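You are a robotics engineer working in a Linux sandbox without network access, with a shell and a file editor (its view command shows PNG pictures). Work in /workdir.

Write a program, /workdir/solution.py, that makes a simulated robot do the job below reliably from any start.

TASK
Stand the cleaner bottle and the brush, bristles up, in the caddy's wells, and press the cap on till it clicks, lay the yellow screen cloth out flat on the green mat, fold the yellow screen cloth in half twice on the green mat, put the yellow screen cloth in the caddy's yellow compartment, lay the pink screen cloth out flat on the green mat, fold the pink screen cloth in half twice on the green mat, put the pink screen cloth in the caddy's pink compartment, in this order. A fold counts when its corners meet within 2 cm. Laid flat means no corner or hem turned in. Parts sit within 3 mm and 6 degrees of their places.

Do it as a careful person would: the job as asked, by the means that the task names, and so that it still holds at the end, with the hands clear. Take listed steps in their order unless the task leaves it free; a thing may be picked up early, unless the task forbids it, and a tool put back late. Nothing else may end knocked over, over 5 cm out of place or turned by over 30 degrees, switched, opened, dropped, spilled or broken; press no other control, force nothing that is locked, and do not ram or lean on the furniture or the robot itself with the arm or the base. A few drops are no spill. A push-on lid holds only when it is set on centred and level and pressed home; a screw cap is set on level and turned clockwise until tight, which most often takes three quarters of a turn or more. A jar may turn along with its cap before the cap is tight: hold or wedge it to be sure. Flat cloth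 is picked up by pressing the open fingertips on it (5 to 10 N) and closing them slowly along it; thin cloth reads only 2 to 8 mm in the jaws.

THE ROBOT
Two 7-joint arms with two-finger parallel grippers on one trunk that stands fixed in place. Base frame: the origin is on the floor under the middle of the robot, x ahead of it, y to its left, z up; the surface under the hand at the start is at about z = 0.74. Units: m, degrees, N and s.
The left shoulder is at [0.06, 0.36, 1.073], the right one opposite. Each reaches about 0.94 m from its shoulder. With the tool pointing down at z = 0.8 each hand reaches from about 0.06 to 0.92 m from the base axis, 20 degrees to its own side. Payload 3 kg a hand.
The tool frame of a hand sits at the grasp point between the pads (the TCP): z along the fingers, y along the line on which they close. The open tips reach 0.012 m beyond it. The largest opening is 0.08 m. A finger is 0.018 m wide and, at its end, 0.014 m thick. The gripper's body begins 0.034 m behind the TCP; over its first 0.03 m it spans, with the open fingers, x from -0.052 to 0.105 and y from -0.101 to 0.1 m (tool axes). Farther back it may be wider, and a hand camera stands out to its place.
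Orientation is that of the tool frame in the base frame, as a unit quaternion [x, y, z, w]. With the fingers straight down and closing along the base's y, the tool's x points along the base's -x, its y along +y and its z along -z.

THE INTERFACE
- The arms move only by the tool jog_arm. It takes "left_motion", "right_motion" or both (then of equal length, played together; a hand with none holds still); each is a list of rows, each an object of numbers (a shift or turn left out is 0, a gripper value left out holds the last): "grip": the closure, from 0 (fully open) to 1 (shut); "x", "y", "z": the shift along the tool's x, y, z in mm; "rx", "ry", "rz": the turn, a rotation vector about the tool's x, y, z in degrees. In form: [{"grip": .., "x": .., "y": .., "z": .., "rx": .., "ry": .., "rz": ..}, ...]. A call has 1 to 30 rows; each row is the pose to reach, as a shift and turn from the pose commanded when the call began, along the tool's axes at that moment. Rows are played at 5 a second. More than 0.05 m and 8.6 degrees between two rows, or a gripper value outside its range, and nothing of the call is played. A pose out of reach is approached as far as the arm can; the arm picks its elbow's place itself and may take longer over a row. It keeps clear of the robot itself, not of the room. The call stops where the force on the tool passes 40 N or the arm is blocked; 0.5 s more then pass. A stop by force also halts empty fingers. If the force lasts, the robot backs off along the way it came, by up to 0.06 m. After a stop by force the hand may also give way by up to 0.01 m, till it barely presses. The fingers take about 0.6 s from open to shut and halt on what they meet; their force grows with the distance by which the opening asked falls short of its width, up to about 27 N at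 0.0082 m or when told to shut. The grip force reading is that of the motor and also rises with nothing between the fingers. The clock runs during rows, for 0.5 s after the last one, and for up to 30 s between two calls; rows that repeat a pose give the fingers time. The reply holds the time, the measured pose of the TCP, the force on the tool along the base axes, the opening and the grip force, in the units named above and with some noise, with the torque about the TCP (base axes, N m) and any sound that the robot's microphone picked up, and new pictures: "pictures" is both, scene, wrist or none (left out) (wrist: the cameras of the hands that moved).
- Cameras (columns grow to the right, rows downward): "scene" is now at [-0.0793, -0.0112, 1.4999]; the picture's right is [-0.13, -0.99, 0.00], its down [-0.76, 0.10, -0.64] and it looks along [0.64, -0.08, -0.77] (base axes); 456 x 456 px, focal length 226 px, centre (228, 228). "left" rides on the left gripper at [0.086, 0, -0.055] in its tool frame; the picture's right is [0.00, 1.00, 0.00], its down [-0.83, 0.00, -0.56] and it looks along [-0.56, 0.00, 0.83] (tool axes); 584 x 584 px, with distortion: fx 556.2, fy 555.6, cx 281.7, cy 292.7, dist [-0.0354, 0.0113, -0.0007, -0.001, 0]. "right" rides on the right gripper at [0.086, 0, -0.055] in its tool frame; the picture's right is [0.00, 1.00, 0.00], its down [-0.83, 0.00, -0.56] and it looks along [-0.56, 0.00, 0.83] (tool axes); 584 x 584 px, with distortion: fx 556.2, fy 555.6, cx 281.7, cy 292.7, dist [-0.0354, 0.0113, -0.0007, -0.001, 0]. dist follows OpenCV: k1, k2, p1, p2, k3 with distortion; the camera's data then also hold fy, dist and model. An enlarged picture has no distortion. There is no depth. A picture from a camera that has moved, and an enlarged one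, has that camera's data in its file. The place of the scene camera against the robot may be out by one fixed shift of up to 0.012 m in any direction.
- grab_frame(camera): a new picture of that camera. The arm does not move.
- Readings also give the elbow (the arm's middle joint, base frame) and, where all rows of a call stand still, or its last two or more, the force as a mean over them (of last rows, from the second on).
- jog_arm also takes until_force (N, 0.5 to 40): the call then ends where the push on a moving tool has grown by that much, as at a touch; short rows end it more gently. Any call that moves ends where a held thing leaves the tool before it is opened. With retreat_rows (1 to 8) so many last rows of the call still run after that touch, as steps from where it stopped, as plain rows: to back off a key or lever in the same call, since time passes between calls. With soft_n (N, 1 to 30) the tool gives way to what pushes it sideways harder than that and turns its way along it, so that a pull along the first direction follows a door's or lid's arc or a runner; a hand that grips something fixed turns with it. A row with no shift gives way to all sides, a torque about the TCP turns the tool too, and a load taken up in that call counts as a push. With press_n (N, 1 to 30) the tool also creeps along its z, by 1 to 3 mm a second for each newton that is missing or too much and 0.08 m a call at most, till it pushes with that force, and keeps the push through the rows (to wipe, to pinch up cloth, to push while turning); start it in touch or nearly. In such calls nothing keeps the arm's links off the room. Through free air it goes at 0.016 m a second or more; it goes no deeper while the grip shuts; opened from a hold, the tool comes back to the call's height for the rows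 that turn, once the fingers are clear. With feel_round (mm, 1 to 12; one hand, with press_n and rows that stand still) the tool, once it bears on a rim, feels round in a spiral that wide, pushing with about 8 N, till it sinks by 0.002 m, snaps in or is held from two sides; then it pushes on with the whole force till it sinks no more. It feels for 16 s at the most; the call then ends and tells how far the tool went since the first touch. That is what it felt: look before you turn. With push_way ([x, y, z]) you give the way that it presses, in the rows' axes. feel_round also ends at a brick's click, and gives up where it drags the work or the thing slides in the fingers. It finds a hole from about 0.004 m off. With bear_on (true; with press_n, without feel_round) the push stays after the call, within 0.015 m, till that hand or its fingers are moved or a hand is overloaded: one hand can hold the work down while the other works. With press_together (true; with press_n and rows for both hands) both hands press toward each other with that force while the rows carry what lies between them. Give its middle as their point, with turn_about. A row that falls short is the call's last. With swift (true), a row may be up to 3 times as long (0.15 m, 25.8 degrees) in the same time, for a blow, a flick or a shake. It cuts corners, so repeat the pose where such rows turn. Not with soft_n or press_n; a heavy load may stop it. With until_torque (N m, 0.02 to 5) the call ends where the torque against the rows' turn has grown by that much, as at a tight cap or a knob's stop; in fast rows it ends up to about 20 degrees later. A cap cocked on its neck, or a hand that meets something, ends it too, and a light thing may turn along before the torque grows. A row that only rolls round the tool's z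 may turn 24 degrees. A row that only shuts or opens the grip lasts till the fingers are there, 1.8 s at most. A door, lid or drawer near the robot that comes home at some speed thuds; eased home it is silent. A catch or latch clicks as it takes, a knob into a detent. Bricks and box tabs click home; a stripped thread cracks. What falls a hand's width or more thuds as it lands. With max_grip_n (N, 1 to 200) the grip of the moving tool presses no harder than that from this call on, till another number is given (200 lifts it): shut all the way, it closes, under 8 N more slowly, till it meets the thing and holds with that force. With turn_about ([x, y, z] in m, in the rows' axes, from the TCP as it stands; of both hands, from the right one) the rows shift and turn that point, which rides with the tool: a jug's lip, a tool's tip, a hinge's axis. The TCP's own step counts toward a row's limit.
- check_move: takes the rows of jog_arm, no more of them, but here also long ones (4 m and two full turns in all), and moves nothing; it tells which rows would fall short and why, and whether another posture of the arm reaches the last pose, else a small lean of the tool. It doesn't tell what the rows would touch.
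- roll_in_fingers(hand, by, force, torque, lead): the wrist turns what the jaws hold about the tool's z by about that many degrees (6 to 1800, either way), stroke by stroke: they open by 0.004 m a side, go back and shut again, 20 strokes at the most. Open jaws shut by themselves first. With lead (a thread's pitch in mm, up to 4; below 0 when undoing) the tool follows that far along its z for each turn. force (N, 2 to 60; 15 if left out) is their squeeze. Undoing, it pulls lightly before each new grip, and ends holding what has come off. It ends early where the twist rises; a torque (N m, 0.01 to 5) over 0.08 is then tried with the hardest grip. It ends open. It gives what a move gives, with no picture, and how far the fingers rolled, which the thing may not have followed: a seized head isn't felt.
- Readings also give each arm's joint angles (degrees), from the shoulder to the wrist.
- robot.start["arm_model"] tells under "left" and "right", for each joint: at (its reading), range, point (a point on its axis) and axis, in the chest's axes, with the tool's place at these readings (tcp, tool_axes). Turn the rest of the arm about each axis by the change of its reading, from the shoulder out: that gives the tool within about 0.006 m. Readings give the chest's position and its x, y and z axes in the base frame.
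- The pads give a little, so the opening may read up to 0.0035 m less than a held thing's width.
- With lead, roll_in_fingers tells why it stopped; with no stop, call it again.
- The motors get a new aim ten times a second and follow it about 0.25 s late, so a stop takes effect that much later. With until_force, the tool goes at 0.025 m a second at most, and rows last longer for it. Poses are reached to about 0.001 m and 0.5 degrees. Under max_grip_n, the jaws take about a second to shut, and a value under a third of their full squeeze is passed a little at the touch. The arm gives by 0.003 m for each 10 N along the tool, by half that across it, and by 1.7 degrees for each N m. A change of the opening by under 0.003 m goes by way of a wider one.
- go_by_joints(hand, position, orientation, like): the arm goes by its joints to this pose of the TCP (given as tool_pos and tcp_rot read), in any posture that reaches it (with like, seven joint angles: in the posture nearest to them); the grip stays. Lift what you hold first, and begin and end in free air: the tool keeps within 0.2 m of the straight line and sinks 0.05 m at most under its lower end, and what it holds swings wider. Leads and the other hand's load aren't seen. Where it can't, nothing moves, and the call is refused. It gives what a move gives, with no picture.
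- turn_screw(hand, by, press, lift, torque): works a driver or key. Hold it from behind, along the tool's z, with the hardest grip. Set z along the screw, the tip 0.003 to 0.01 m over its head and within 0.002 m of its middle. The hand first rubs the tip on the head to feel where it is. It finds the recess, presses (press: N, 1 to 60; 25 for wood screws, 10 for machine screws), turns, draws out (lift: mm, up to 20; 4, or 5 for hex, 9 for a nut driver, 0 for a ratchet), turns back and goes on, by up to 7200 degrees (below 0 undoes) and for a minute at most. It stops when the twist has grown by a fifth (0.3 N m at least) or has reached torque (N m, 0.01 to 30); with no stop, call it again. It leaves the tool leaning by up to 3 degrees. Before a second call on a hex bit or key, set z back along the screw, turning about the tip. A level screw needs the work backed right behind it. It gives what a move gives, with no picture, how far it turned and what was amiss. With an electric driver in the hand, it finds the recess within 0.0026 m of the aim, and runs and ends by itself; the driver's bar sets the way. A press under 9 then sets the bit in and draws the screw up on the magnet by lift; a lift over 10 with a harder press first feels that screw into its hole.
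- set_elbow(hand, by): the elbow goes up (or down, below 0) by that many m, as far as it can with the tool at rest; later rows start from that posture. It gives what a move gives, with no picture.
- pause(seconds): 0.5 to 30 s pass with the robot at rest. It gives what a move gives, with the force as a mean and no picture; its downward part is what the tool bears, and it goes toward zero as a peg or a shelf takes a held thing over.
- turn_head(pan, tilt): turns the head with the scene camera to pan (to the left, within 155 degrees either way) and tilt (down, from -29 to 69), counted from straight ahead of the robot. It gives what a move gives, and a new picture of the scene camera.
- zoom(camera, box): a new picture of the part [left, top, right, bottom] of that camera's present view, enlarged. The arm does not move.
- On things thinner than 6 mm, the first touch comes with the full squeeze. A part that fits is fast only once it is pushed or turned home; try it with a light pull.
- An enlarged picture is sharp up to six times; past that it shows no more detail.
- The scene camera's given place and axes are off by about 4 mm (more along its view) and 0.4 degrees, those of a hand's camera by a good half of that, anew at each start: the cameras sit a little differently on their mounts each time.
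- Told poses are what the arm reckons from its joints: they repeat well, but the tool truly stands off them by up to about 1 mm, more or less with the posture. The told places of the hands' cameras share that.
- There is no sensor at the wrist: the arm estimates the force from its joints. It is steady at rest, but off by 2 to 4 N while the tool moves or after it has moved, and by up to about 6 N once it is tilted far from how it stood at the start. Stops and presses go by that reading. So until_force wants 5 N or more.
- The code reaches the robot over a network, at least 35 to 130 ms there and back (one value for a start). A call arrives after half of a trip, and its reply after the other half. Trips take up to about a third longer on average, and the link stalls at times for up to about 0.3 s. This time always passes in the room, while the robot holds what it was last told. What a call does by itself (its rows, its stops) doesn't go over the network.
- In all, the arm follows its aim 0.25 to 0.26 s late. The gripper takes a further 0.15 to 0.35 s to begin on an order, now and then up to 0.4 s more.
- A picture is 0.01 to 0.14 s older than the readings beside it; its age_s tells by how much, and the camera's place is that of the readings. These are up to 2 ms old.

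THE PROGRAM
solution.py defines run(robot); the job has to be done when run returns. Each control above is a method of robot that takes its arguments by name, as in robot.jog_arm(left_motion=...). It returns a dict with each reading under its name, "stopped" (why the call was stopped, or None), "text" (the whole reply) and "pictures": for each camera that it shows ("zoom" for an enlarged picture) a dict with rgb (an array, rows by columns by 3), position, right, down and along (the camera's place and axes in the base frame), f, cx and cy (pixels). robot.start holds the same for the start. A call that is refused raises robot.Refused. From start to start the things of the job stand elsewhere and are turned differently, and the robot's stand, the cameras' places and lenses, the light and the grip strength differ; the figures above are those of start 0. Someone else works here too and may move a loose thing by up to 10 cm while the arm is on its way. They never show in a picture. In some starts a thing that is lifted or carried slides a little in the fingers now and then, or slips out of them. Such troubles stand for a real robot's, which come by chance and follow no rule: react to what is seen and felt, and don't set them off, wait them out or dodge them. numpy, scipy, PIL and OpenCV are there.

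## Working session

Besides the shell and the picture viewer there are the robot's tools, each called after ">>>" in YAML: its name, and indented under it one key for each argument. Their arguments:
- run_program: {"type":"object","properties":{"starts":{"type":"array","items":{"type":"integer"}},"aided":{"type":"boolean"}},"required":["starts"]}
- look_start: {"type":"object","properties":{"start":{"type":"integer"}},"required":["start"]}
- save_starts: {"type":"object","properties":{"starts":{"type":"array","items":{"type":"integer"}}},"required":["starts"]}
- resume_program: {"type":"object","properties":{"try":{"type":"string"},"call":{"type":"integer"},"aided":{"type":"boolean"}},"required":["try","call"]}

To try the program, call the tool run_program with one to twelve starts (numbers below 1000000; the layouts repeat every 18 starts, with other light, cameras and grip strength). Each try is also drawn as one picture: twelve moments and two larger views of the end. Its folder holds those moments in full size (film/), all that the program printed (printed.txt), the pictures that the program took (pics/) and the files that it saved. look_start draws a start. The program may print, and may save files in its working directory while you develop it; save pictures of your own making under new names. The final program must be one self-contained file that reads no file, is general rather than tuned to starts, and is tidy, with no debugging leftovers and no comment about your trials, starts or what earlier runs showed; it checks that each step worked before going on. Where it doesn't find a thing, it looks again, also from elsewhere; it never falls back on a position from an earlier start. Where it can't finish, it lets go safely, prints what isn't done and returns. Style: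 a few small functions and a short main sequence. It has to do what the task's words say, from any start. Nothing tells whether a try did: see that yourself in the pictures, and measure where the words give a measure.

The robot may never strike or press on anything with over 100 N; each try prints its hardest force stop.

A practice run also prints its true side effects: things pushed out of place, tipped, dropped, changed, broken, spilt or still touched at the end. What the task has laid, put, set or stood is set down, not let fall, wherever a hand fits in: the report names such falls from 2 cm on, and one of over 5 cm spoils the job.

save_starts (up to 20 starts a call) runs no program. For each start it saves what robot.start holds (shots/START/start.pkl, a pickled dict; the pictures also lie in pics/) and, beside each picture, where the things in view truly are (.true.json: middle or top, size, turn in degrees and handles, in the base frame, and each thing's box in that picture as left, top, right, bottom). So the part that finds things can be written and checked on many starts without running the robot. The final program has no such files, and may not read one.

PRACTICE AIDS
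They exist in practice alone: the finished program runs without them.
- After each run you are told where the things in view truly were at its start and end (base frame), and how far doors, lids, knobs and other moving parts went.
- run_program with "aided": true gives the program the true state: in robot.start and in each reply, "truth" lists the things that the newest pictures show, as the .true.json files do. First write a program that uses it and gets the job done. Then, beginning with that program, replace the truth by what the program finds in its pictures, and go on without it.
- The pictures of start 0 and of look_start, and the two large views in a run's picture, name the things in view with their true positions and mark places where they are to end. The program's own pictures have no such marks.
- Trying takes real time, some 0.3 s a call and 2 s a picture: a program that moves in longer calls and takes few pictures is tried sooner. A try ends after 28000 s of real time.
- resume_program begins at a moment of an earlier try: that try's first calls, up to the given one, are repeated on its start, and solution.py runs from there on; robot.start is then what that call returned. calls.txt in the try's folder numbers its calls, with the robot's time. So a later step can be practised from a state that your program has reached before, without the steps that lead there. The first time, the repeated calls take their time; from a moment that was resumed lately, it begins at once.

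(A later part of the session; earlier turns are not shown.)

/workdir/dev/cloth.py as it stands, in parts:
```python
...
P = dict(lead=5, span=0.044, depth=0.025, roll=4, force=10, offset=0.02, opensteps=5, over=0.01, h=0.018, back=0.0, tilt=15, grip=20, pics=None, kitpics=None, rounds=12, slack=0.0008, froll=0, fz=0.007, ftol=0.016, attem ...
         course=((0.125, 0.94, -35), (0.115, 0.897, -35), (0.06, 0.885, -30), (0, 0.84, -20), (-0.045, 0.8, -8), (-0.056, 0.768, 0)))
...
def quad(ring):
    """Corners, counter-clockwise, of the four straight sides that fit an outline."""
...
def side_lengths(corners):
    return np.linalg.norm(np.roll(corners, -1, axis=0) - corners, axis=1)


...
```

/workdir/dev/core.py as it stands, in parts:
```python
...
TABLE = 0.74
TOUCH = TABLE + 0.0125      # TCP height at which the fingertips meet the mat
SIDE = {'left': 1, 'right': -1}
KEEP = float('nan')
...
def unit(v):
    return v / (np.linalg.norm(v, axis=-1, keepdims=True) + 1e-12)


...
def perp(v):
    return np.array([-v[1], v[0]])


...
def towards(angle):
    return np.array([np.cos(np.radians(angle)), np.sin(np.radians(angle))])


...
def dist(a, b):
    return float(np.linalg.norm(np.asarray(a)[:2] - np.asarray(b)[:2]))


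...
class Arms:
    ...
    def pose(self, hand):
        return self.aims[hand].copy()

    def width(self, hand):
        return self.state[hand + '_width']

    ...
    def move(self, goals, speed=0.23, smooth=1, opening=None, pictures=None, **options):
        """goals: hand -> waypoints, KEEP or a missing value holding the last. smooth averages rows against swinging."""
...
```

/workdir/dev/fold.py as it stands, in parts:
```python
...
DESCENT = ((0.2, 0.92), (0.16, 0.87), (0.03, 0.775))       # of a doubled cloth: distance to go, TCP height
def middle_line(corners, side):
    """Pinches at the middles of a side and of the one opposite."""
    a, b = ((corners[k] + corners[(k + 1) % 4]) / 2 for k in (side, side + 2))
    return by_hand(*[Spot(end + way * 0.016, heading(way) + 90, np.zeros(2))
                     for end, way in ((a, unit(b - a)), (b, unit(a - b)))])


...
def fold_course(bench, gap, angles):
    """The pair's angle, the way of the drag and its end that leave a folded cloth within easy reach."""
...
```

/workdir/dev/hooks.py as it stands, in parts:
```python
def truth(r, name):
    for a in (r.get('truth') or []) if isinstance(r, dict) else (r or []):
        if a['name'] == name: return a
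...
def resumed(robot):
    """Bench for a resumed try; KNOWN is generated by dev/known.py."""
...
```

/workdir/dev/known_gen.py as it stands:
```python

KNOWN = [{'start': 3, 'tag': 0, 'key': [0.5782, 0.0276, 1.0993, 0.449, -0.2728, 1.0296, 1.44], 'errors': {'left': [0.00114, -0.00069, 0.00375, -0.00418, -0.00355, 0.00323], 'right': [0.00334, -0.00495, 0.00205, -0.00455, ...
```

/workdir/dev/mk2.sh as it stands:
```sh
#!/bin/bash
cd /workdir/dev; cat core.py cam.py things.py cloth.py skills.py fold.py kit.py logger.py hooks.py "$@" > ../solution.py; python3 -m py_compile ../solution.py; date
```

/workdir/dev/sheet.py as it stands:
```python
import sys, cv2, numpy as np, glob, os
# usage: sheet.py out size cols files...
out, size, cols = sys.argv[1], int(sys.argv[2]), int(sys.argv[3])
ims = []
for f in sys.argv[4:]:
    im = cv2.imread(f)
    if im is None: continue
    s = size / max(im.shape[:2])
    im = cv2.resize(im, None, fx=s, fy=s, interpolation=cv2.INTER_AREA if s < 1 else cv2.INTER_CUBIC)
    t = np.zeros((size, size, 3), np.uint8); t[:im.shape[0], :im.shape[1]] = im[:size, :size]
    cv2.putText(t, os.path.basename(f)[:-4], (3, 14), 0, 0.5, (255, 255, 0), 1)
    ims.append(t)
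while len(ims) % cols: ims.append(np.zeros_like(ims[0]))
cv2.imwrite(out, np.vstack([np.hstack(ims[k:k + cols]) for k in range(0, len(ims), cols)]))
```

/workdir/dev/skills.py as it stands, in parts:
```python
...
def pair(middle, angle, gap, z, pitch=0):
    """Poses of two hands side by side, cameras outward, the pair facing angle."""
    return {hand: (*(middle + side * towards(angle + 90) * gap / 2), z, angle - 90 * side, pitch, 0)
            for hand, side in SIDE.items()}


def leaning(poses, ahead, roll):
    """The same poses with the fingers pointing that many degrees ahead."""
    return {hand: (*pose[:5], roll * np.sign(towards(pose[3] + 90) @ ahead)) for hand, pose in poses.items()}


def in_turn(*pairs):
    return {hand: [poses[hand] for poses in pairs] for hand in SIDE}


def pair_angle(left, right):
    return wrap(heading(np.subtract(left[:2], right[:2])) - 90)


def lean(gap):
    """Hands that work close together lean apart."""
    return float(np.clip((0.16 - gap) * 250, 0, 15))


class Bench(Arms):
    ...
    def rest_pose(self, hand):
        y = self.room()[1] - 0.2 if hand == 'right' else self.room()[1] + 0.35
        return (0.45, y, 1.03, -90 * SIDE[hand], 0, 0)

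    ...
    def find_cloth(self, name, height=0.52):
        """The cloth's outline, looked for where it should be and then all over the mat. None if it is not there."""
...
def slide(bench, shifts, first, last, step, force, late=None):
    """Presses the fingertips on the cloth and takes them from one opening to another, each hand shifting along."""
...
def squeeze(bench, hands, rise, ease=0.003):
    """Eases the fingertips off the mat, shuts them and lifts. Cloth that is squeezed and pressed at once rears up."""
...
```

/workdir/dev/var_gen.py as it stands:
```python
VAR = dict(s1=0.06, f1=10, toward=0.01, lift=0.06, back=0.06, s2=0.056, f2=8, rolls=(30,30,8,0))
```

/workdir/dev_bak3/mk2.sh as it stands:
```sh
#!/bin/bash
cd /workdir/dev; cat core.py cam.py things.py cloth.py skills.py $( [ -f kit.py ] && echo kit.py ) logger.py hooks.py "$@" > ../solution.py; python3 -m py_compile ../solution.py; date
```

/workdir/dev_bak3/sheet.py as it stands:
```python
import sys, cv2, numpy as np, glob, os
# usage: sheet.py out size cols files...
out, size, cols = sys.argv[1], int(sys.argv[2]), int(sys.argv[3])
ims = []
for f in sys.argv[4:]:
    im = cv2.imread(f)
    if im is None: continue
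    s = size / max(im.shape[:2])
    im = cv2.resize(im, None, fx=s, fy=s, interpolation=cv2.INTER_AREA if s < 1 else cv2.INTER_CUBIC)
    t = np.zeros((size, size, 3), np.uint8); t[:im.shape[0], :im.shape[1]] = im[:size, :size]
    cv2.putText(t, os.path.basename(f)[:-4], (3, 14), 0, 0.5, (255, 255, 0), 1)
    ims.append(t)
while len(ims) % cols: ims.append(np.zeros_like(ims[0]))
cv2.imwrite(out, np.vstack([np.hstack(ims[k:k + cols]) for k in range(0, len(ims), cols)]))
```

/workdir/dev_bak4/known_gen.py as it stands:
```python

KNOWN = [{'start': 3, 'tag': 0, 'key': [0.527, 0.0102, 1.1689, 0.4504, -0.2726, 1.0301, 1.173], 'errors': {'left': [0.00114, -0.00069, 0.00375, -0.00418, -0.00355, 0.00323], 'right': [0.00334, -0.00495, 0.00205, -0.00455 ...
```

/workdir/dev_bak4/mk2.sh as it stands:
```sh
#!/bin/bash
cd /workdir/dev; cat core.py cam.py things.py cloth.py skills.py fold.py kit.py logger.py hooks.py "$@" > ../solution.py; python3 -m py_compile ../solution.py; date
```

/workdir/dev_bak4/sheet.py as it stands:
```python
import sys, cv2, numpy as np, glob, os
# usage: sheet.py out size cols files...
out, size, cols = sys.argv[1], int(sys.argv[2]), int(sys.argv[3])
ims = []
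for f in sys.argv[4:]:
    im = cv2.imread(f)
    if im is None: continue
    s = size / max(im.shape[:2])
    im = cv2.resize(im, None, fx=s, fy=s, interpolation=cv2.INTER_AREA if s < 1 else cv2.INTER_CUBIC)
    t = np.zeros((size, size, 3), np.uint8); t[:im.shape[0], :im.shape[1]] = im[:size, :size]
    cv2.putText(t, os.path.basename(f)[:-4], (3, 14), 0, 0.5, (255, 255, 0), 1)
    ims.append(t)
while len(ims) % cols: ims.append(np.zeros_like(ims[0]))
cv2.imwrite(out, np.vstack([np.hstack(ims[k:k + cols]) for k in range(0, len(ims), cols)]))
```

```bash
cd /workdir; cat dev/h6.py; cat dev/hooks.py; cat dev/var.sh
```

```text
_K = [0]
def snap(bench, tag, cam='left'):
    im = bench.robot.grab_frame(camera=cam)['pictures'][cam]['rgb']
    im = np.ascontiguousarray(im[290:584, 60:504, ::-1]).astype(np.uint8)
    cv2.putText(im, tag, (60, 30), 0, 0.9, (255, 255, 255), 2)
    cv2.imwrite(f's{_K[0]}.png', im); _K[0] += 1
    t = truth(bench.robot.last_truth, 'yellow screen cloth'); K = np.array(t['own_corners'])
    print(tag, max(round(1000 * np.linalg.norm(K[i] - K[j])) for i, j in combinations(range(4), 2)), (K * 1000 - (0, 0, 740)).round().astype(int).tolist(), bench.width('left'), bench.width('right'))

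def run(robot):
    robot, bench, start, tag = resumed(robot)
    P.update(VAR); print(VAR); V = VAR
    bench.places['yellow'] = np.array([0.57, 0.1])
    corners = quad(bench.find_cloth('yellow', 0.45))
    spots = middle_line(corners, int(np.argmax(side_lengths(corners)[:2])))
    late = min(SIDE, key=lambda hand: spots[hand].at @ towards(-45)); first = 'left' if late == 'right' else 'right'
    left, right = spots['left'].at, spots['right'].at
    gap, angle = dist(left, right), pair_angle(left, right)
    bench.move({'left': [bench.rest_pose('left')]})
    bench.move(in_turn(pair((left + right) / 2, angle, gap, TOUCH + 0.07, lean(gap))), opening=V['s1'], max_grip_n=200)
    bench.move({first: [(KEEP, KEEP, TOUCH + 0.008)], late: [(KEEP, KEEP, TOUCH + 0.04)]}, speed=0.16)
    slide(bench, {first: np.zeros(2)}, V['s1'], 0.013, 0.005, V['f1']); snap(bench, 'slid1', first)
    squeeze(bench, [first], 0.004)
    way = unit(spots[late].at - spots[first].at)
    bench.move({first: [(*(spots[first].at + way * V['toward']), TOUCH + V['lift'])]}, speed=0.06)
    bench.move({late: [(KEEP, KEEP, TOUCH + 0.02)]}, opening=V['s2']); snap(bench, 'lifted', late)
    if V['back'] != V['lift']:
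        bench.move({first: [(*spots[first].at, TOUCH + V['back'])]}, speed=0.06); snap(bench, 'back', late)
    bench.move({late: [(*(spots[late].at - way * V.get('inset', 0)), TOUCH + 0.008)]})
    half = (V['s2'] + 0.013) / 2
    slide(bench, {late: np.zeros(2)}, V['s2'], half, 0.005, V['f2']); snap(bench, 'half', late)
    slide(bench, {late: np.zeros(2)}, half, 0.013, 0.005, V['f2']); snap(bench, 'slid2', late)
    squeeze(bench, [late], 0.008); snap(bench, 'held', late)
    gap = dist(bench.pose('left'), bench.pose('right'))
    a2, ahead, end = fold_course(bench, gap, [(0, -1)])
    lifted = pair((left + right) / 2, angle, gap, DESCENT[0][1], lean(gap))
    course = [leaning(pair(end - ahead * back, a2, gap, z, lean(gap)), ahead, -roll) for (back, z), roll in zip((*DESCENT, (0, TOUCH + 0.007)), V['rolls'])]
    bench.move(in_turn(lifted, course[0]), speed=0.12, smooth=4); snap(bench, 'hang', late)
    bench.move(in_turn(*course[1:]), speed=0.1, smooth=4)
    bench.move({hand: [()] for hand in SIDE}, opening=0.07)
    bench.move({hand: [(KEEP, KEEP, TOUCH + 0.04)] for hand in SIDE}); snap(bench, 'laid', late)

def truth(r, name):
    for a in (r.get('truth') or []) if isinstance(r, dict) else (r or []):
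        if a['name'] == name: return a
def note(bench, *a):
    bench.robot.note(*a)
_S = {'n': 0}
def seen(bench, name, ring, plan=None):
    if ring is None: return
    show(bench, {}, '')
    plan, found = plan or bench.plan, tips(ring)
    im = np.ascontiguousarray(plan.rgb[..., ::-1])
    px = lambda p: tuple(int(v) for v in plan.pixels(np.asarray(p)[:2])[0])
    for q in ring[::2]: cv2.circle(im, px(q), 0, (255, 255, 255), -1)
    t = truth(bench.robot.last_truth, name + ' screen cloth')
    if t:
        for k in t['own_corners']: cv2.circle(im, px(k), 6, (0, 0, 255), 2)
    for tip in found:
        if tip.corner > 0.2: cv2.putText(im, f'{tip.corner:.1f}', px(tip.at), 0, 0.7, (255, 255, 255), 2)
    Q = quad(ring)
    D = t and sorted(round(1000 * np.linalg.norm(np.subtract(a, b))) for a, b in combinations(t['own_corners'], 2))
    bench.robot.note('shape', _S['n'], name, t and t['lies_open'], D, (side_lengths(Q) * 1000).round().astype(int).tolist(), round(misfit(ring, Q) * 1000))
    _S.update(im=im, px=px, name=name, c=(ring.min(0) + ring.max(0)) / 2, txt=f"{t['lies_open'] if t else ''} a{area(ring) / SIZE ** 2:.2f} m{misfit(ring, Q) * 1000:.0f}")
    bench.robot.note('seen', _S['n'], name, _S['txt'], t and t['own_corners'], side_lengths(Q).round(3).tolist(), round(bench.state['time']))
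    np.save(f'ring{_S["n"]}.npy', ring)
def show(bench, spots, text):
    if 'im' not in _S: return
    im, px = _S.pop('im'), _S['px']
    for h, s in spots.items():
        d = towards(s.across) * 0.028
        cv2.line(im, px(s.at - d), px(s.at + d), (255, 0, 0) if h == 'left' else (255, 255, 0), 4)
    u, v = np.clip(px(_S['c']), 240, im.shape[0] - 240)
    im = np.ascontiguousarray(im[v - 240:v + 240, u - 240:u + 240][::-1, ::-1]) if False else np.ascontiguousarray(im[v - 240:v + 240, u - 240:u + 240])
    cv2.putText(im, _S['txt'] + ' ' + text, (5, 470), 0, 0.9, (255, 255, 255), 2)
    cv2.imwrite(f'o{_S["n"]}.jpg', im)
    bench.robot.note('act', _S['n'], text)
    _S['n'] += 1
MATS = {0:(.657,-.225),1:(.557,-.075),2:(.657,-.175),3:(.607,-.075),4:(.607,-.125),5:(.707,-.075),6:(.657,-.125),7:(.507,-.075),8:(.657,-.175),9:(.607,-.125),10:(.607,-.025),11:(.607,-.125),12:(.657,-.025),13:(.707,-.075),14:(.557,-.075),15:(.657,-.075),16:(.607,-.025),17:(.557,-.175)}
def resumed(robot):
    """Bench for a resumed try; KNOWN is generated by dev/known.py."""
    robot = Logged(robot); bench = Bench(robot)
    p = np.r_[robot.start['left_tool_pos'], robot.start['right_tool_pos'], robot.start['time'] * 0.01]
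    k = min(KNOWN, key=lambda k: np.abs(np.array(k['key']) - p).sum())
    mx, my = MATS[k['start'] % 18]
    bench.mat = (mx - 0.25, mx + 0.25, my + 0.585); bench.caddy = np.array([*k['caddy'][:2], k['caddy'][2] + 90])
    bench.errors = {h: np.array(e) for h, e in k['errors'].items()}
    note(bench, 'errors', k['errors']); note(bench, 'caddy', k['caddy'])
    return robot, bench, k['start'], k['tag']

NAMES = {'bottle': 'screen cleaner bottle', 'brush': 'dusting brush', 'cap': 'bottle cap'}
def check(bench, tag, found):
    o = []
    for k, foot in found.items():
        t = truth(bench.robot.last_truth, NAMES[k])
        o.append(f"{k} {((foot[:2] - t['centre'][:2]) * 1000).round(1).tolist()} z{t['foot_top_z'][0]} t{t['tilt']}" if t else f'{k} {foot.round(3).tolist()}')
    c = truth(bench.robot.last_truth, 'cleaning caddy')
    if c and tag == 'survey': o.append(f"caddy {((bench.caddy - (*c['centre'][:2], c['yaw'] + 90)) * (1000, 1000, 1)).round(1).tolist()}")
    note(bench, tag, ' '.join(o))

def dump(bench):
    if bench.errors and 'dumped' not in _S:
        _S['dumped'] = 1
        note(bench, 'errors', {h: e.round(5).tolist() for h, e in bench.errors.items()}); note(bench, 'mat', np.round(bench.mat, 3).tolist())
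#!/bin/bash
# var.sh "dict(...)" experiment.py
cd /workdir/dev; echo "
VAR = $1" > var_gen.py; ./mk2.sh known_gen.py var_gen.py $2
```

```bash
cd /workdir; cat dev/kit.py; cat dev/things.py; cat dev/logger.py
```

```text
# ---------------------------------------------------------------- bottle, brush and cap

HOVER = FLOOR + 0.155       # TCP height from which the fingers clear every part
VIEWS = ((0.44, 90, -10), (0.36, 50, 8), (0.36, 115, 8), (0.4, 10, -10))       # height, yaw, pitch
ASIDE = sorted((0.0027 * (i * towards(0) + j * towards(60)) for i, j in product(range(-2, 3), repeat=2)), key=np.linalg.norm)


def height_of(part):
    return part.sections[-1][2] / 1000


def in_well(bench, part, place):
    return dist(place, bench.well(part)) < 0.012


def parts_seen(bench, pic):
    """The parts that stand upright, by name."""
    found, behind = {}, []
    for part in (BOTTLE, BRUSH, CAP):
        shapes = [part, sunk(part)] if part.well else [part]
        sights = [sight(pic, shape, bench.caddy, behind) for shape in shapes]
        sights = [s for s, shape in zip(sights, shapes) if s and s.match > 0.6
                  and (not part.well or (shape is not part) == in_well(bench, part, s.foot))]
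        if sights:
            found[part.name] = sights[0].foot
            behind.append(painted(pic, part, sights[0].foot, UP))
    check(bench, 'parts', found)
    bench.places.update(found)
    return found


def survey(bench, wanted):
    """Looks over the caddy, from one side after another until the wanted part is seen. Gives its place."""
    for view in VIEWS:
        found = parts_seen(bench, bench.look_at_caddy(*view))
        if wanted.name in found:
            return found[wanted.name]
    raise Failed(f'the {wanted.name} is not to be seen standing')


def others_than(bench, part):
    """Place and top of the other tall parts."""
    return [(bench.places[other.name][:2], FLOOR + height_of(other)) for other in (BOTTLE, BRUSH)
            if other is not part and other.name in bench.places]


def free_yaw(bench, part, place):
    """The hand's heading that keeps it clear of taller parts, and its fingers of the caddy's walls."""
    z = place[2] + part.grip_height
    taller = [at - place[:2] for at, top in others_than(bench, part) if top > z + 0.025]
    walls = [in_caddy(bench.caddy, rectangle(middle, 0.096, 0.094)) for middle in COMPARTMENTS.values() if z < RIM + 0.015]

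    def clearance(yaw):
        ahead, across = towards(yaw), towards(yaw + 90)
        gaps = [max(way @ ahead - 0.052, -way @ ahead - 0.105, abs(way @ across) - 0.101) - 0.013 for way in taller]
        gaps += [abs(depth_in(wall, place[:2] + across * offset)) - 0.012 for wall in walls for offset in (-0.03, 0.03)]
        return min(gaps + [0.02]) - abs(yaw - 90) * 1e-5
    return max(range(0, 161, 10), key=clearance)


def held(bench):
    return bench.width('right') > 0.008


def take(bench, part):
    """Takes a standing part from above, after a last look from close by. True if it is in the fingers."""
    for _ in range(3):
        place = bench.places[part.name]
        bench.move({'right': [(*place[:2], HOVER, free_yaw(bench, part, place), 0, 0)]}, opening=0.08, pictures='wrist')
        if part.name not in parts_seen(bench, balanced(bench.picture('right'), bench.caddy)):
            return False
        if dist(place, bench.places[part.name]) < 0.015:
            break
    place = bench.places[part.name]
    reply = bench.move({'right': [(*place[:2], HOVER - 0.005), (*place[:2], FLOOR + part.grip_height)]},
                       speed=0.1, opening=part.grip_width + 0.018)
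    if not reply['stopped']:
        bench.move({'right': [()]}, opening=0, max_grip_n=200)
    if abs(bench.width('right') - part.grip_width) < 0.006:
        return True
    let_go(bench, part)
    return False


def let_go(bench, part):
    bench.move({'right': [()]}, opening=part.grip_width + 0.018)
    bench.move({'right': [(KEEP, KEEP, max(HOVER, bench.pose('right')[2] + 0.04))]})


def carry(bench, part, goal, over):
    """Brings the held part over the goal, its foot just above the height over and the parts on its way."""
    way = np.linspace(bench.pose('right')[:2], goal[:2], 20)
    tops = [top for at, top in others_than(bench, part) if np.linalg.norm(way - at, axis=1).min() < 0.06]
    z = max(over, *tops, RIM) + 0.014 + part.grip_height
    bench.move({'right': [(KEEP, KEEP, z), (*goal[:2], z, free_yaw(bench, part, goal))]}, speed=0.12, smooth=2, pictures=P['kitpics'])


def lower(bench, part, z):
    """Lowers the held part until it bears on something. Gives how far its foot then is above z."""
    bench.move({'right': [(KEEP, KEEP, z + part.grip_height - 0.003)]}, speed=0.025, until_force=6)
    note(bench, 'lowered', round(bench.pose('right')[2] - part.grip_height - z, 4), bench.state.get('heard'))
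    return bench.pose('right')[2] - part.grip_height - z


def fit(bench, part, goal, over, sits):
    """Tries the held part at the goal and round about it until it sits; else it is put back. Then it is let go."""
    origin, done = bench.places[part.name], False
    carry(bench, part, goal, over)
    for aside in ASIDE[:19 if part.well else 7]:
        if not held(bench):
            break
        if aside.any():
            z = max(bench.pose('right')[2], over + part.grip_height) + 0.006
            bench.move({'right': [(KEEP, KEEP, z), goal[:2] + aside]}, speed=0.05)
        done = held(bench) and sits(lower(bench, part, goal[2]))
        if done:
            break
    if held(bench) and not done:
        carry(bench, part, origin, over)
        lower(bench, part, FLOOR)
    let_go(bench, part)
    return done


def stand_in_well(bench, part):
    for _ in range(6):
        if in_well(bench, part, survey(bench, part)):
            return
        if take(bench, part):
            fit(bench, part, np.r_[bench.well(part), FLOOR], RIM, lambda gap: gap < 0.02 and held(bench))
    raise Failed(f'the {part.name} does not go into its well')


def press_cap_on(bench):
    def clicks(_):
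        if 'snap' not in bench.sounds and held(bench):
            bench.play({'right': [bench.pose('right')] * 5}, press_n=25, feel_round=5)
            note(bench, 'felt', round(bench.pose('right')[2] - CAP.grip_height - FLOOR - 0.09, 4), bench.state.get('heard'))
        return 'snap' in bench.sounds

    for _ in range(5):
        survey(bench, CAP)
        bench.sounds = ''
        if take(bench, CAP) and fit(bench, CAP, bench.places['bottle'] + UP * 0.09, FLOOR + height_of(BOTTLE), clicks):
            return
    raise Failed('the cap does not click on')


# ---------------------------------------------------------------- finding the mat, the caddy and its parts

FLOOR, RIM = TABLE + 0.004, TABLE + 0.036       # of the caddy
COMPARTMENTS = {'yellow': (-0.097, 0.0275), 'pink': (0.097, 0.0275)}        # in the caddy's own axes

# sections: heights and radii in mm from the bottom up, and whether the section shows the colour
Part = namedtuple('Part', 'name colour sections grip_height grip_width well')
BOTTLE = Part('bottle', 'blue', [(1, 18, 28, 18, 1), (28, 18, 66, 18, 0), (66, 18, 80, 18, 1), (80, 18, 91, 12, 1),
                                 (91, 10, 102, 10, 0), (102, 6.5, 118, 6.5, 0)], 0.1045, 0.02, (-0.08, -0.097))
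BRUSH = Part('brush', 'wood', [(1, 14, 52, 14, 1), (52, 14, 65, 14, 0), (65, 12, 93, 15, 0)], 0.064, 0.028, (0.03, -0.097))
CAP = Part('cap', 'blue', [(0, 13.2, 32.5, 13.2, 1)], 0.022, 0.0265, None)

Sighting = namedtuple('Sighting', 'foot axis match')
UP = np.array([0.0, 0.0, 1.0])


def mat_bounds(pic, centre, half):
    """Near, far and left edge of as much of the mat as a picture shows."""
    plan = Plan(pic, centre, half, step=half / 300)
    mask = cv2.morphologyEx(colour(plan.rgb, 'green'), cv2.MORPH_CLOSE, np.ones((5, 5), np.uint8))
    points = plan.points(np.argwhere(cv2.morphologyEx(mask, cv2.MORPH_OPEN, np.ones((5, 5), np.uint8)))[:, ::-1])
    if len(points) * plan.step ** 2 < 0.05:
        return None
    return np.array([*np.percentile(points[:, 0], [0.5, 99.5]), np.percentile(points[:, 1], 99.7)])


def in_caddy(caddy, points):
    """Base frame places of points given in the axes of a caddy at (x, y, angle)."""
    return caddy[:2] + np.asarray(points) @ np.array([towards(caddy[2]), towards(caddy[2] + 90)])


def rectangle(middle, half_x, half_y):
    return np.asarray(middle) + np.array([(-1, -1), (1, -1), (1, 1), (-1, 1)]) * (half_x, half_y)


def printed_frame(name, margin=0.0):
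    corners = rectangle(COMPARTMENTS[name], 0.0815 + margin, 0.079 + margin)
    return np.linspace(corners, np.roll(corners, -1, axis=0), 30, endpoint=False).reshape(-1, 2)


def caddy_pose(pic, centre, half):
    """The caddy's (x, y, angle) by the coloured frames on its floor, and how well they match, from 0 to 1."""
    plan = Plan(pic, centre, half, FLOOR, half / 250)
    masks = {name: colour(plan.rgb, name).astype(np.float32) for name in COMPARTMENTS}

    def match(poses, blurred):
        total = 0
        for name, mask in blurred.items():
            for margin, weight in ((0, 0.5), (0.013, -0.5)):
                cells = (poses[:, None, :2] + in_caddy(np.r_[0, 0, poses[0, 2]], printed_frame(name, margin)) - plan.origin) / plan.step
                total = total + weight * map_coordinates(mask, cells.transpose(2, 0, 1), order=1).mean(axis=1)
        return total

    def blur(width):
        return {name: cv2.GaussianBlur(mask, (0, 0), width / plan.step) for name, mask in masks.items()}

    coarse, fine = blur(0.005), blur(0.003)
    grid = np.stack(np.meshgrid(*[np.arange(0.1 - half, half - 0.1, 0.012)] * 2), axis=-1).reshape(-1, 2) + centre[:2]
    grid = grid[match_seeds(plan, masks, grid)]
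    if not len(grid):
        return None, 0.0
    poses = [np.c_[grid, np.full(len(grid), angle)] for angle in range(-40, 41, 4)]
    start = np.vstack(poses)[np.argmax(np.concatenate([match(batch, coarse) for batch in poses]))]
    best = descend(lambda pose: -match(pose[None], fine)[0], start, [0.004, 0.004, 1.5])
    return best, float(match(best[None], masks)[0])


def match_seeds(plan, masks, grid):
    """Which places have both colours close by."""
    u, v = plan.pixels(grid).T
    return np.all([cv2.distanceTransform((mask == 0).astype(np.uint8), cv2.DIST_L2, 3)[v, u] * plan.step < 0.05
                   for mask in masks.values()], axis=0)


def descend(cost, start, steps):
    simplex = np.vstack([np.zeros(len(steps)), np.eye(len(steps))])
    found = minimize(lambda x: cost(start + x * steps), simplex[0], method='Nelder-Mead',
                     options={'initial_simplex': simplex, 'xatol': 0.02, 'fatol': 1, 'maxfev': 150})
    return start + found.x * steps


def balanced(pic, caddy):
    """The picture with its colours scaled so that the caddy is a middle grey."""
    points = in_caddy(caddy, list(product(np.linspace(-0.19, 0.19, 30), np.linspace(-0.12, 0.12, 20))))
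    pixels = project(pic, np.c_[points, np.full(len(points), FLOOR)]).astype(int)
    u, v = pixels[np.all((pixels >= 0) & (pixels < len(pic['rgb'])), axis=1)].T
    grey = np.median(pic['rgb'][v, u] if len(u) > 20 else pic['rgb'].reshape(-1, 3), axis=0)
    return {**pic, 'rgb': pic['rgb'] * (110 / (grey + 1))}


def sunk(part):
    """What shows of a part that stands in its well."""
    depth = (RIM - FLOOR) * 1000
    return part._replace(sections=[(max(low, depth), *rest) for low, *rest in part.sections if rest[1] > depth])


def painted(pic, part, foot, axis):
    """The part as the camera would see it: 2 where it has its colour, 1 elsewhere on it."""
    side = unit(np.cross(axis, [0.3, 0.5, 0.1]))
    angles = np.linspace(0, 2 * np.pi, 20, endpoint=False)[:, None]
    circle = np.cos(angles) * side + np.sin(angles) * np.cross(axis, side)
    rings = np.array([section[:4] for section in part.sections]).reshape(-1, 2, 1, 1) / 1000
    pixels = project(pic, foot + rings[:, 0] * axis + rings[:, 1] * circle).reshape(len(part.sections), -1, 2)
    image = np.zeros(pic['rgb'].shape[:2], np.uint8)
    for section, points in zip(part.sections, pixels):
        cv2.fillConvexPoly(image, cv2.convexHull(np.round(points * 16).astype(np.int32)), 1 + section[4], shift=4)
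    return image


def agreement(mask, image):
    """From 0 to 1: how well the coloured pixels on and around a painted part agree with it."""
    x, y, width, height = cv2.boundingRect(image)
    window = np.s_[max(y - 8, 0):y + height + 8, max(x - 8, 0):x + width + 8]
    mask, image = mask[window] > 0, image[window]
    around = (cv2.dilate(image, np.ones((13, 13), np.uint8)) > 0) & (image == 0)
    return np.sum(mask & (image == 2)) / (np.sum(image == 2) + np.sum(mask & around) + 50)


def sight(pic, part, near, behind=(), base=FLOOR):
    """Where a part stands in a picture. behind: painted things of the same colour, to be left out."""
    mask = cv2.morphologyEx(colour(pic['rgb'], part.colour), cv2.MORPH_OPEN, np.ones((3, 3), np.uint8))
    for image in behind:
        mask[cv2.dilate(image, np.ones((9, 9), np.uint8)) > 0] = 0
    stats, middles = cv2.connectedComponentsWithStats(mask)[2:]
    blobs = [middles[i] for i in 1 + np.argsort(-stats[1:, cv2.CC_STAT_AREA])[:30]]
    blobs = [blob for blob in blobs if dist(on_plane(pic, blob, base)[0], near) < 0.4][:4]
    heights = [(low + high) / 2000 for low, _, high, _, coloured in part.sections if coloured]
    seeds = [on_plane(pic, blob, base + height)[0] for blob in blobs for height in heights]

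    def cost(place):
        return -agreement(mask, painted(pic, part, np.r_[place, base], UP))
    found = [descend(cost, seed, [0.004, 0.004]) for seed in sorted(seeds, key=cost)[:2]]
    return max((Sighting(np.r_[place, base], UP, -cost(place)) for place in found), key=lambda s: s.match, default=None)

import json as _json, time as _time
class Logged:
    """Development wrapper: writes every call and reply to log.jsonl."""
    def __init__(self, robot):
        self._r = robot; self.start = robot.start; self.Refused = robot.Refused
        self._f = open('log.jsonl', 'w'); self._n = 0; self._t = 0; self.last_truth = robot.start.get('truth')
    def note(self, *a):
        self._f.write(_json.dumps({'note': ' '.join(str(x) for x in a), 'n': self._n}) + '\n'); self._f.flush()
    def __getattr__(self, name):
        fn = getattr(self._r, name)
        def call(**kw):
            if self._t > P['cap']: P['cap'] = 1e9; raise Failed('time cap')
            r = fn(**kw); self._t = r.get('time', self._t)
            self._n += 1
            if r.get('truth'): self.last_truth = r['truth']
            d = {k: v for k, v in r.items() if k not in ('pictures', 'truth', 'arm_model')}
            if r.get('truth'): d['truth'] = [t for t in r['truth'] if 'shirt' not in t['name']]
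            a = {k: (v if not k.endswith('_motion') else [len(v), v[-1]]) for k, v in kw.items()}
            self._f.write(_json.dumps({'n': self._n, 'call': name, 'args': a, 'reply': d, 'pics': list(r.get('pictures') or {})}, default=lambda o: np.asarray(o).tolist()) + '\n'); self._f.flush()
            return r
        return call

def layout(robot):
    L = {0: [0.689, -0.432], 1: [0.597, -0.235], 2: [0.675, -0.334], 3: [0.591, -0.241], 4: [0.638, -0.298], 5: [0.726, -0.244], 6: [0.636, -0.284], 7: [0.521, -0.233], 8: [0.7, -0.334], 9: [0.605, -0.295], 10: [0.677, -0.184], 11: [0.591, -0.297], 12: [0.635, -0.235], 13: [0.727, -0.235], 14: [0.576, -0.256], 15: [0.693, -0.237], 16: [0.58, -0.187], 17: [0.58, -0.352]}
    c = [a for a in robot.start['truth'] if a['name'] == 'cleaning caddy'][0]['centre'][:2]
    return min(L, key=lambda i: abs(L[i][0] - c[0]) + abs(L[i][1] - c[1]))
```

```bash
cd /workdir; cat > dev/h7.py <<'EOF'

_K = [0]
def snap(bench, tag, cam='left'):
    im = bench.robot.grab_frame(camera=cam)['pictures'][cam]['rgb']
    im = np.ascontiguousarray(im[290:584, 60:504, ::-1]).astype(np.uint8)
    cv2.putText(im, tag, (60, 30), 0, 0.9, (255, 255, 255), 2)
    cv2.imwrite(f's{_K[0]}.png', im); _K[0] += 1
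    t = truth(bench.robot.last_truth, 'yellow screen cloth'); K = np.array(t['own_corners'])
    mid = (bench.pose('left')[:2] + bench.pose('right')[:2]) / 2; u = unit(bench.pose('left')[:2] - bench.pose('right')[:2])
    L = np.c_[(K[:, :2] - mid) @ u, (K[:, :2] - mid) @ perp(u), K[:, 2] - TABLE]
    print(tag, max(round(1000 * np.linalg.norm(K[i] - K[j])) for i, j in combinations(range(4), 2)), str((L * 1000).round().astype(int).tolist()).replace(' ', ''), bench.width('left'), bench.width('right'))

def run(robot):
    robot, bench, start, tag = resumed(robot)
    V = dict(s1=0.06, f1=10, e1=0.003, toward=0.0, lift=0.03, back=None, s2=0.044, f2=8, e2=0.003, pre=0, z2=0.004, inset=0, rolls=(0, 0, 0, 0), lay=1)
    V.update(VAR); P.update(VAR); print(VAR)
    bench.places['yellow'] = np.array([0.57, 0.1])
    corners = quad(bench.find_cloth('yellow', 0.45))
    spots = middle_line(corners, int(np.argmax(side_lengths(corners)[:2])))
    late = min(SIDE, key=lambda hand: spots[hand].at @ towards(-45)); first = 'left' if late == 'right' else 'right'
    left, right = spots['left'].at, spots['right'].at
    gap, angle = dist(left, right), pair_angle(left, right)
    way = unit(spots[late].at - spots[first].at)
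    bench.move({'left': [bench.rest_pose('left')]})
    bench.move(in_turn(pair((left + right) / 2, angle, gap, TOUCH + 0.07, lean(gap))), opening=V['s1'], max_grip_n=200)
    bench.move({late: [(*(spots[late].at - way * V['inset']), TOUCH + 0.04)]}, opening=V['s2'])
    bench.move({first: [(KEEP, KEEP, TOUCH + 0.008)]}, speed=0.16)
    slide(bench, {first: np.zeros(2)}, V['s1'], 0.013, 0.005, V['f1'])
    squeeze(bench, [first], 0.001, V['e1']); snap(bench, 'first', late)
    if V['pre']:
        bench.move({late: [(KEEP, KEEP, TOUCH + V['pre'])]})
    bench.move({first: [(*(spots[first].at + way * V['toward']), TOUCH + V['lift'])]}, speed=0.06); snap(bench, 'lifted', late)
    if V['back'] is not None:
        bench.move({first: [(*spots[first].at, TOUCH + V['back'])]}, speed=0.06); snap(bench, 'back', late)
    if V['f2']:
        bench.move({late: [(KEEP, KEEP, TOUCH + 0.006)]}); snap(bench, 'down', late)
        slide(bench, {late: np.zeros(2)}, V['s2'], 0.013, 0.005, V['f2']); snap(bench, 'slid2', late)
        squeeze(bench, [late], 0.008, V['e2'])
    else:
        bench.move({late: [(KEEP, KEEP, TOUCH + V['z2'])]}); snap(bench, 'down', late)
        bench.move({late: [()]}, opening=0.02); snap(bench, 'near', late)
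        bench.move({late: [()]}, opening=0, max_grip_n=20)
    snap(bench, 'held', late)
    a2, ahead, end = fold_course(bench, gap, [(0, -1)])
    lifted = pair((left + right) / 2, angle, gap, DESCENT[0][1], lean(gap))
    course = [leaning(pair(end - ahead * back, a2, gap, z, lean(gap)), ahead, -roll) for (back, z), roll in zip((*DESCENT, (0, TOUCH + 0.007)), V['rolls'])]
    bench.move(in_turn(lifted, course[0]), speed=0.12, smooth=4); snap(bench, 'hang', late)
    if V['lay']:
        bench.move(in_turn(*course[1:]), speed=0.1, smooth=4); snap(bench, 'low', late)
        bench.move({hand: [()] for hand in SIDE}, opening=0.07)
        bench.move({hand: [(KEEP, KEEP, TOUCH + 0.04)] for hand in SIDE}); snap(bench, 'laid', late)
EOF
dev/var.sh "dict(lift=0.06,toward=0.01,s2=0.06,f2=0,z2=0.006)" h7.py
```

```text
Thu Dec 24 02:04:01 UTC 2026
```

>>> resume_program:
  try: "runs/032_start3"
  call: 57
  aided: true

```text
start 3: the program ran to its end; ended at 176 s after 23 calls; force stops 0; side effects: none; picture: runs/041_start3/film.png
truly, at the start (base frame, m): cleaning caddy middle [0.591, -0.241, 0.758], turned -90.0 degrees; screen cleaner bottle middle [0.541, -0.241, 0.803], turned -90.0 degrees; dusting brush middle [0.641, -0.181, 0.791], turned -90.0 degrees; bottle cap middle [0.446, -0.176, 0.76], turned 90.0 degrees; yellow screen cloth middle [0.489, 0.358, 0.758], its own corners [[0.429, 0.288, 0.741], [0.477, 0.364, 0.741], [0.534, 0.458, 0.741], [0.571, 0.385, 0.753]], 21% lying open; green mat top [0.607, -0.075, 0.74], turned -90.0 degrees; caddy's yellow compartment top [0.494, -0.214, 0.744], turned -90.0 degrees; pink screen cloth middle [0.725, 0.354, 0.761], its own corners [[0.634, 0.305, 0.741], [0.67, 0.413, 0.742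], [0.682, 0.453, 0.769], [0.799, 0.278, 0.767]], 27% lying open; caddy's pink compartment top [0.688, -0.214, 0.744], turned -90.0 degrees; orange t-shirt middle [0.57, -0.547, 0.793], its own corners (two of the hem, then the upper outer ends) [[0.691, -0.526, 0.795], [0.687, -0.591, 0.79], [0.6, -0.618, 0.791], [0.605, -0.475, 0.793]], the middle of its top edge [0.696, -0.547, 0.789], 28% lying open; folded orange t-shirt middle [0.58, -0.553, 0.771], turned -89.0 degrees; folded orange t-shirt middle [0.588, -0.548, 0.75], turned -91.0 degrees
truly, at the end (base frame, m): cleaning caddy middle [0.591, -0.241, 0.758], turned -90.0 degrees; bottle cap middle [0.446, -0.176, 0.76], turned 90.0 degrees; yellow screen cloth middle [0.52, 0.003, 0.749], its own corners [[0.573, 0.078, 0.741], [0.563, 0.048, 0.741], [0.58, 0.09, 0.742], [0.574, 0.089, 0.741]], 26% lying open; caddy's yellow compartment top [0.494, -0.214, 0.744], turned -90.0 degrees; pink screen cloth middle [0.752, 0.434, 0.756], its own corners [[0.713, 0.381, 0.741], [0.729, 0.419, 0.741], [0.765, 0.501, 0.743], [0.765, 0.44, 0.798]], 17% lying open
{'lift': 0.06, 'toward': 0.01, 's2': 0.06, 'f2': 0, 'z2': 0.006}
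first 287 [[57,141,1],[59,141,2],[51,-146,2],[46,-145,1]] 0.0601 0.0048
lifted 257 [[46,127,1],[48,127,2],[45,-129,2],[40,-130,1]] 0.0601 0.0048
down 255 [[46,126,1],[48,126,2],[46,-128,2],[40,-129,1]] 0.0601 0.0048
near 229 [[54,113,1],[55,112,1],[52,-114,2],[47,-116,1]] 0.0199 0.0048
held 220 [[56,106,1],[58,103,1],[53,-112,2],[48,-114,1]] 0.0061 0.0048
hang 29 [[63,-20,59],[57,-17,68],[86,-14,69],[76,-20,65]] 0.0055 0.0047
low 45 [[67,-105,1],[39,-93,1],[81,-108,2],[78,-106,1]] 0.0055 0.0049
laid 45 [[77,-113,1],[47,-103,1],[89,-120,2],[88,-114,1]] 0.0702 0.0699
```

```bash
cd /workdir; python3 dev/sheet.py view/a.png 444 3 runs/041_start3/s?.png
```

```text
(no output)
```

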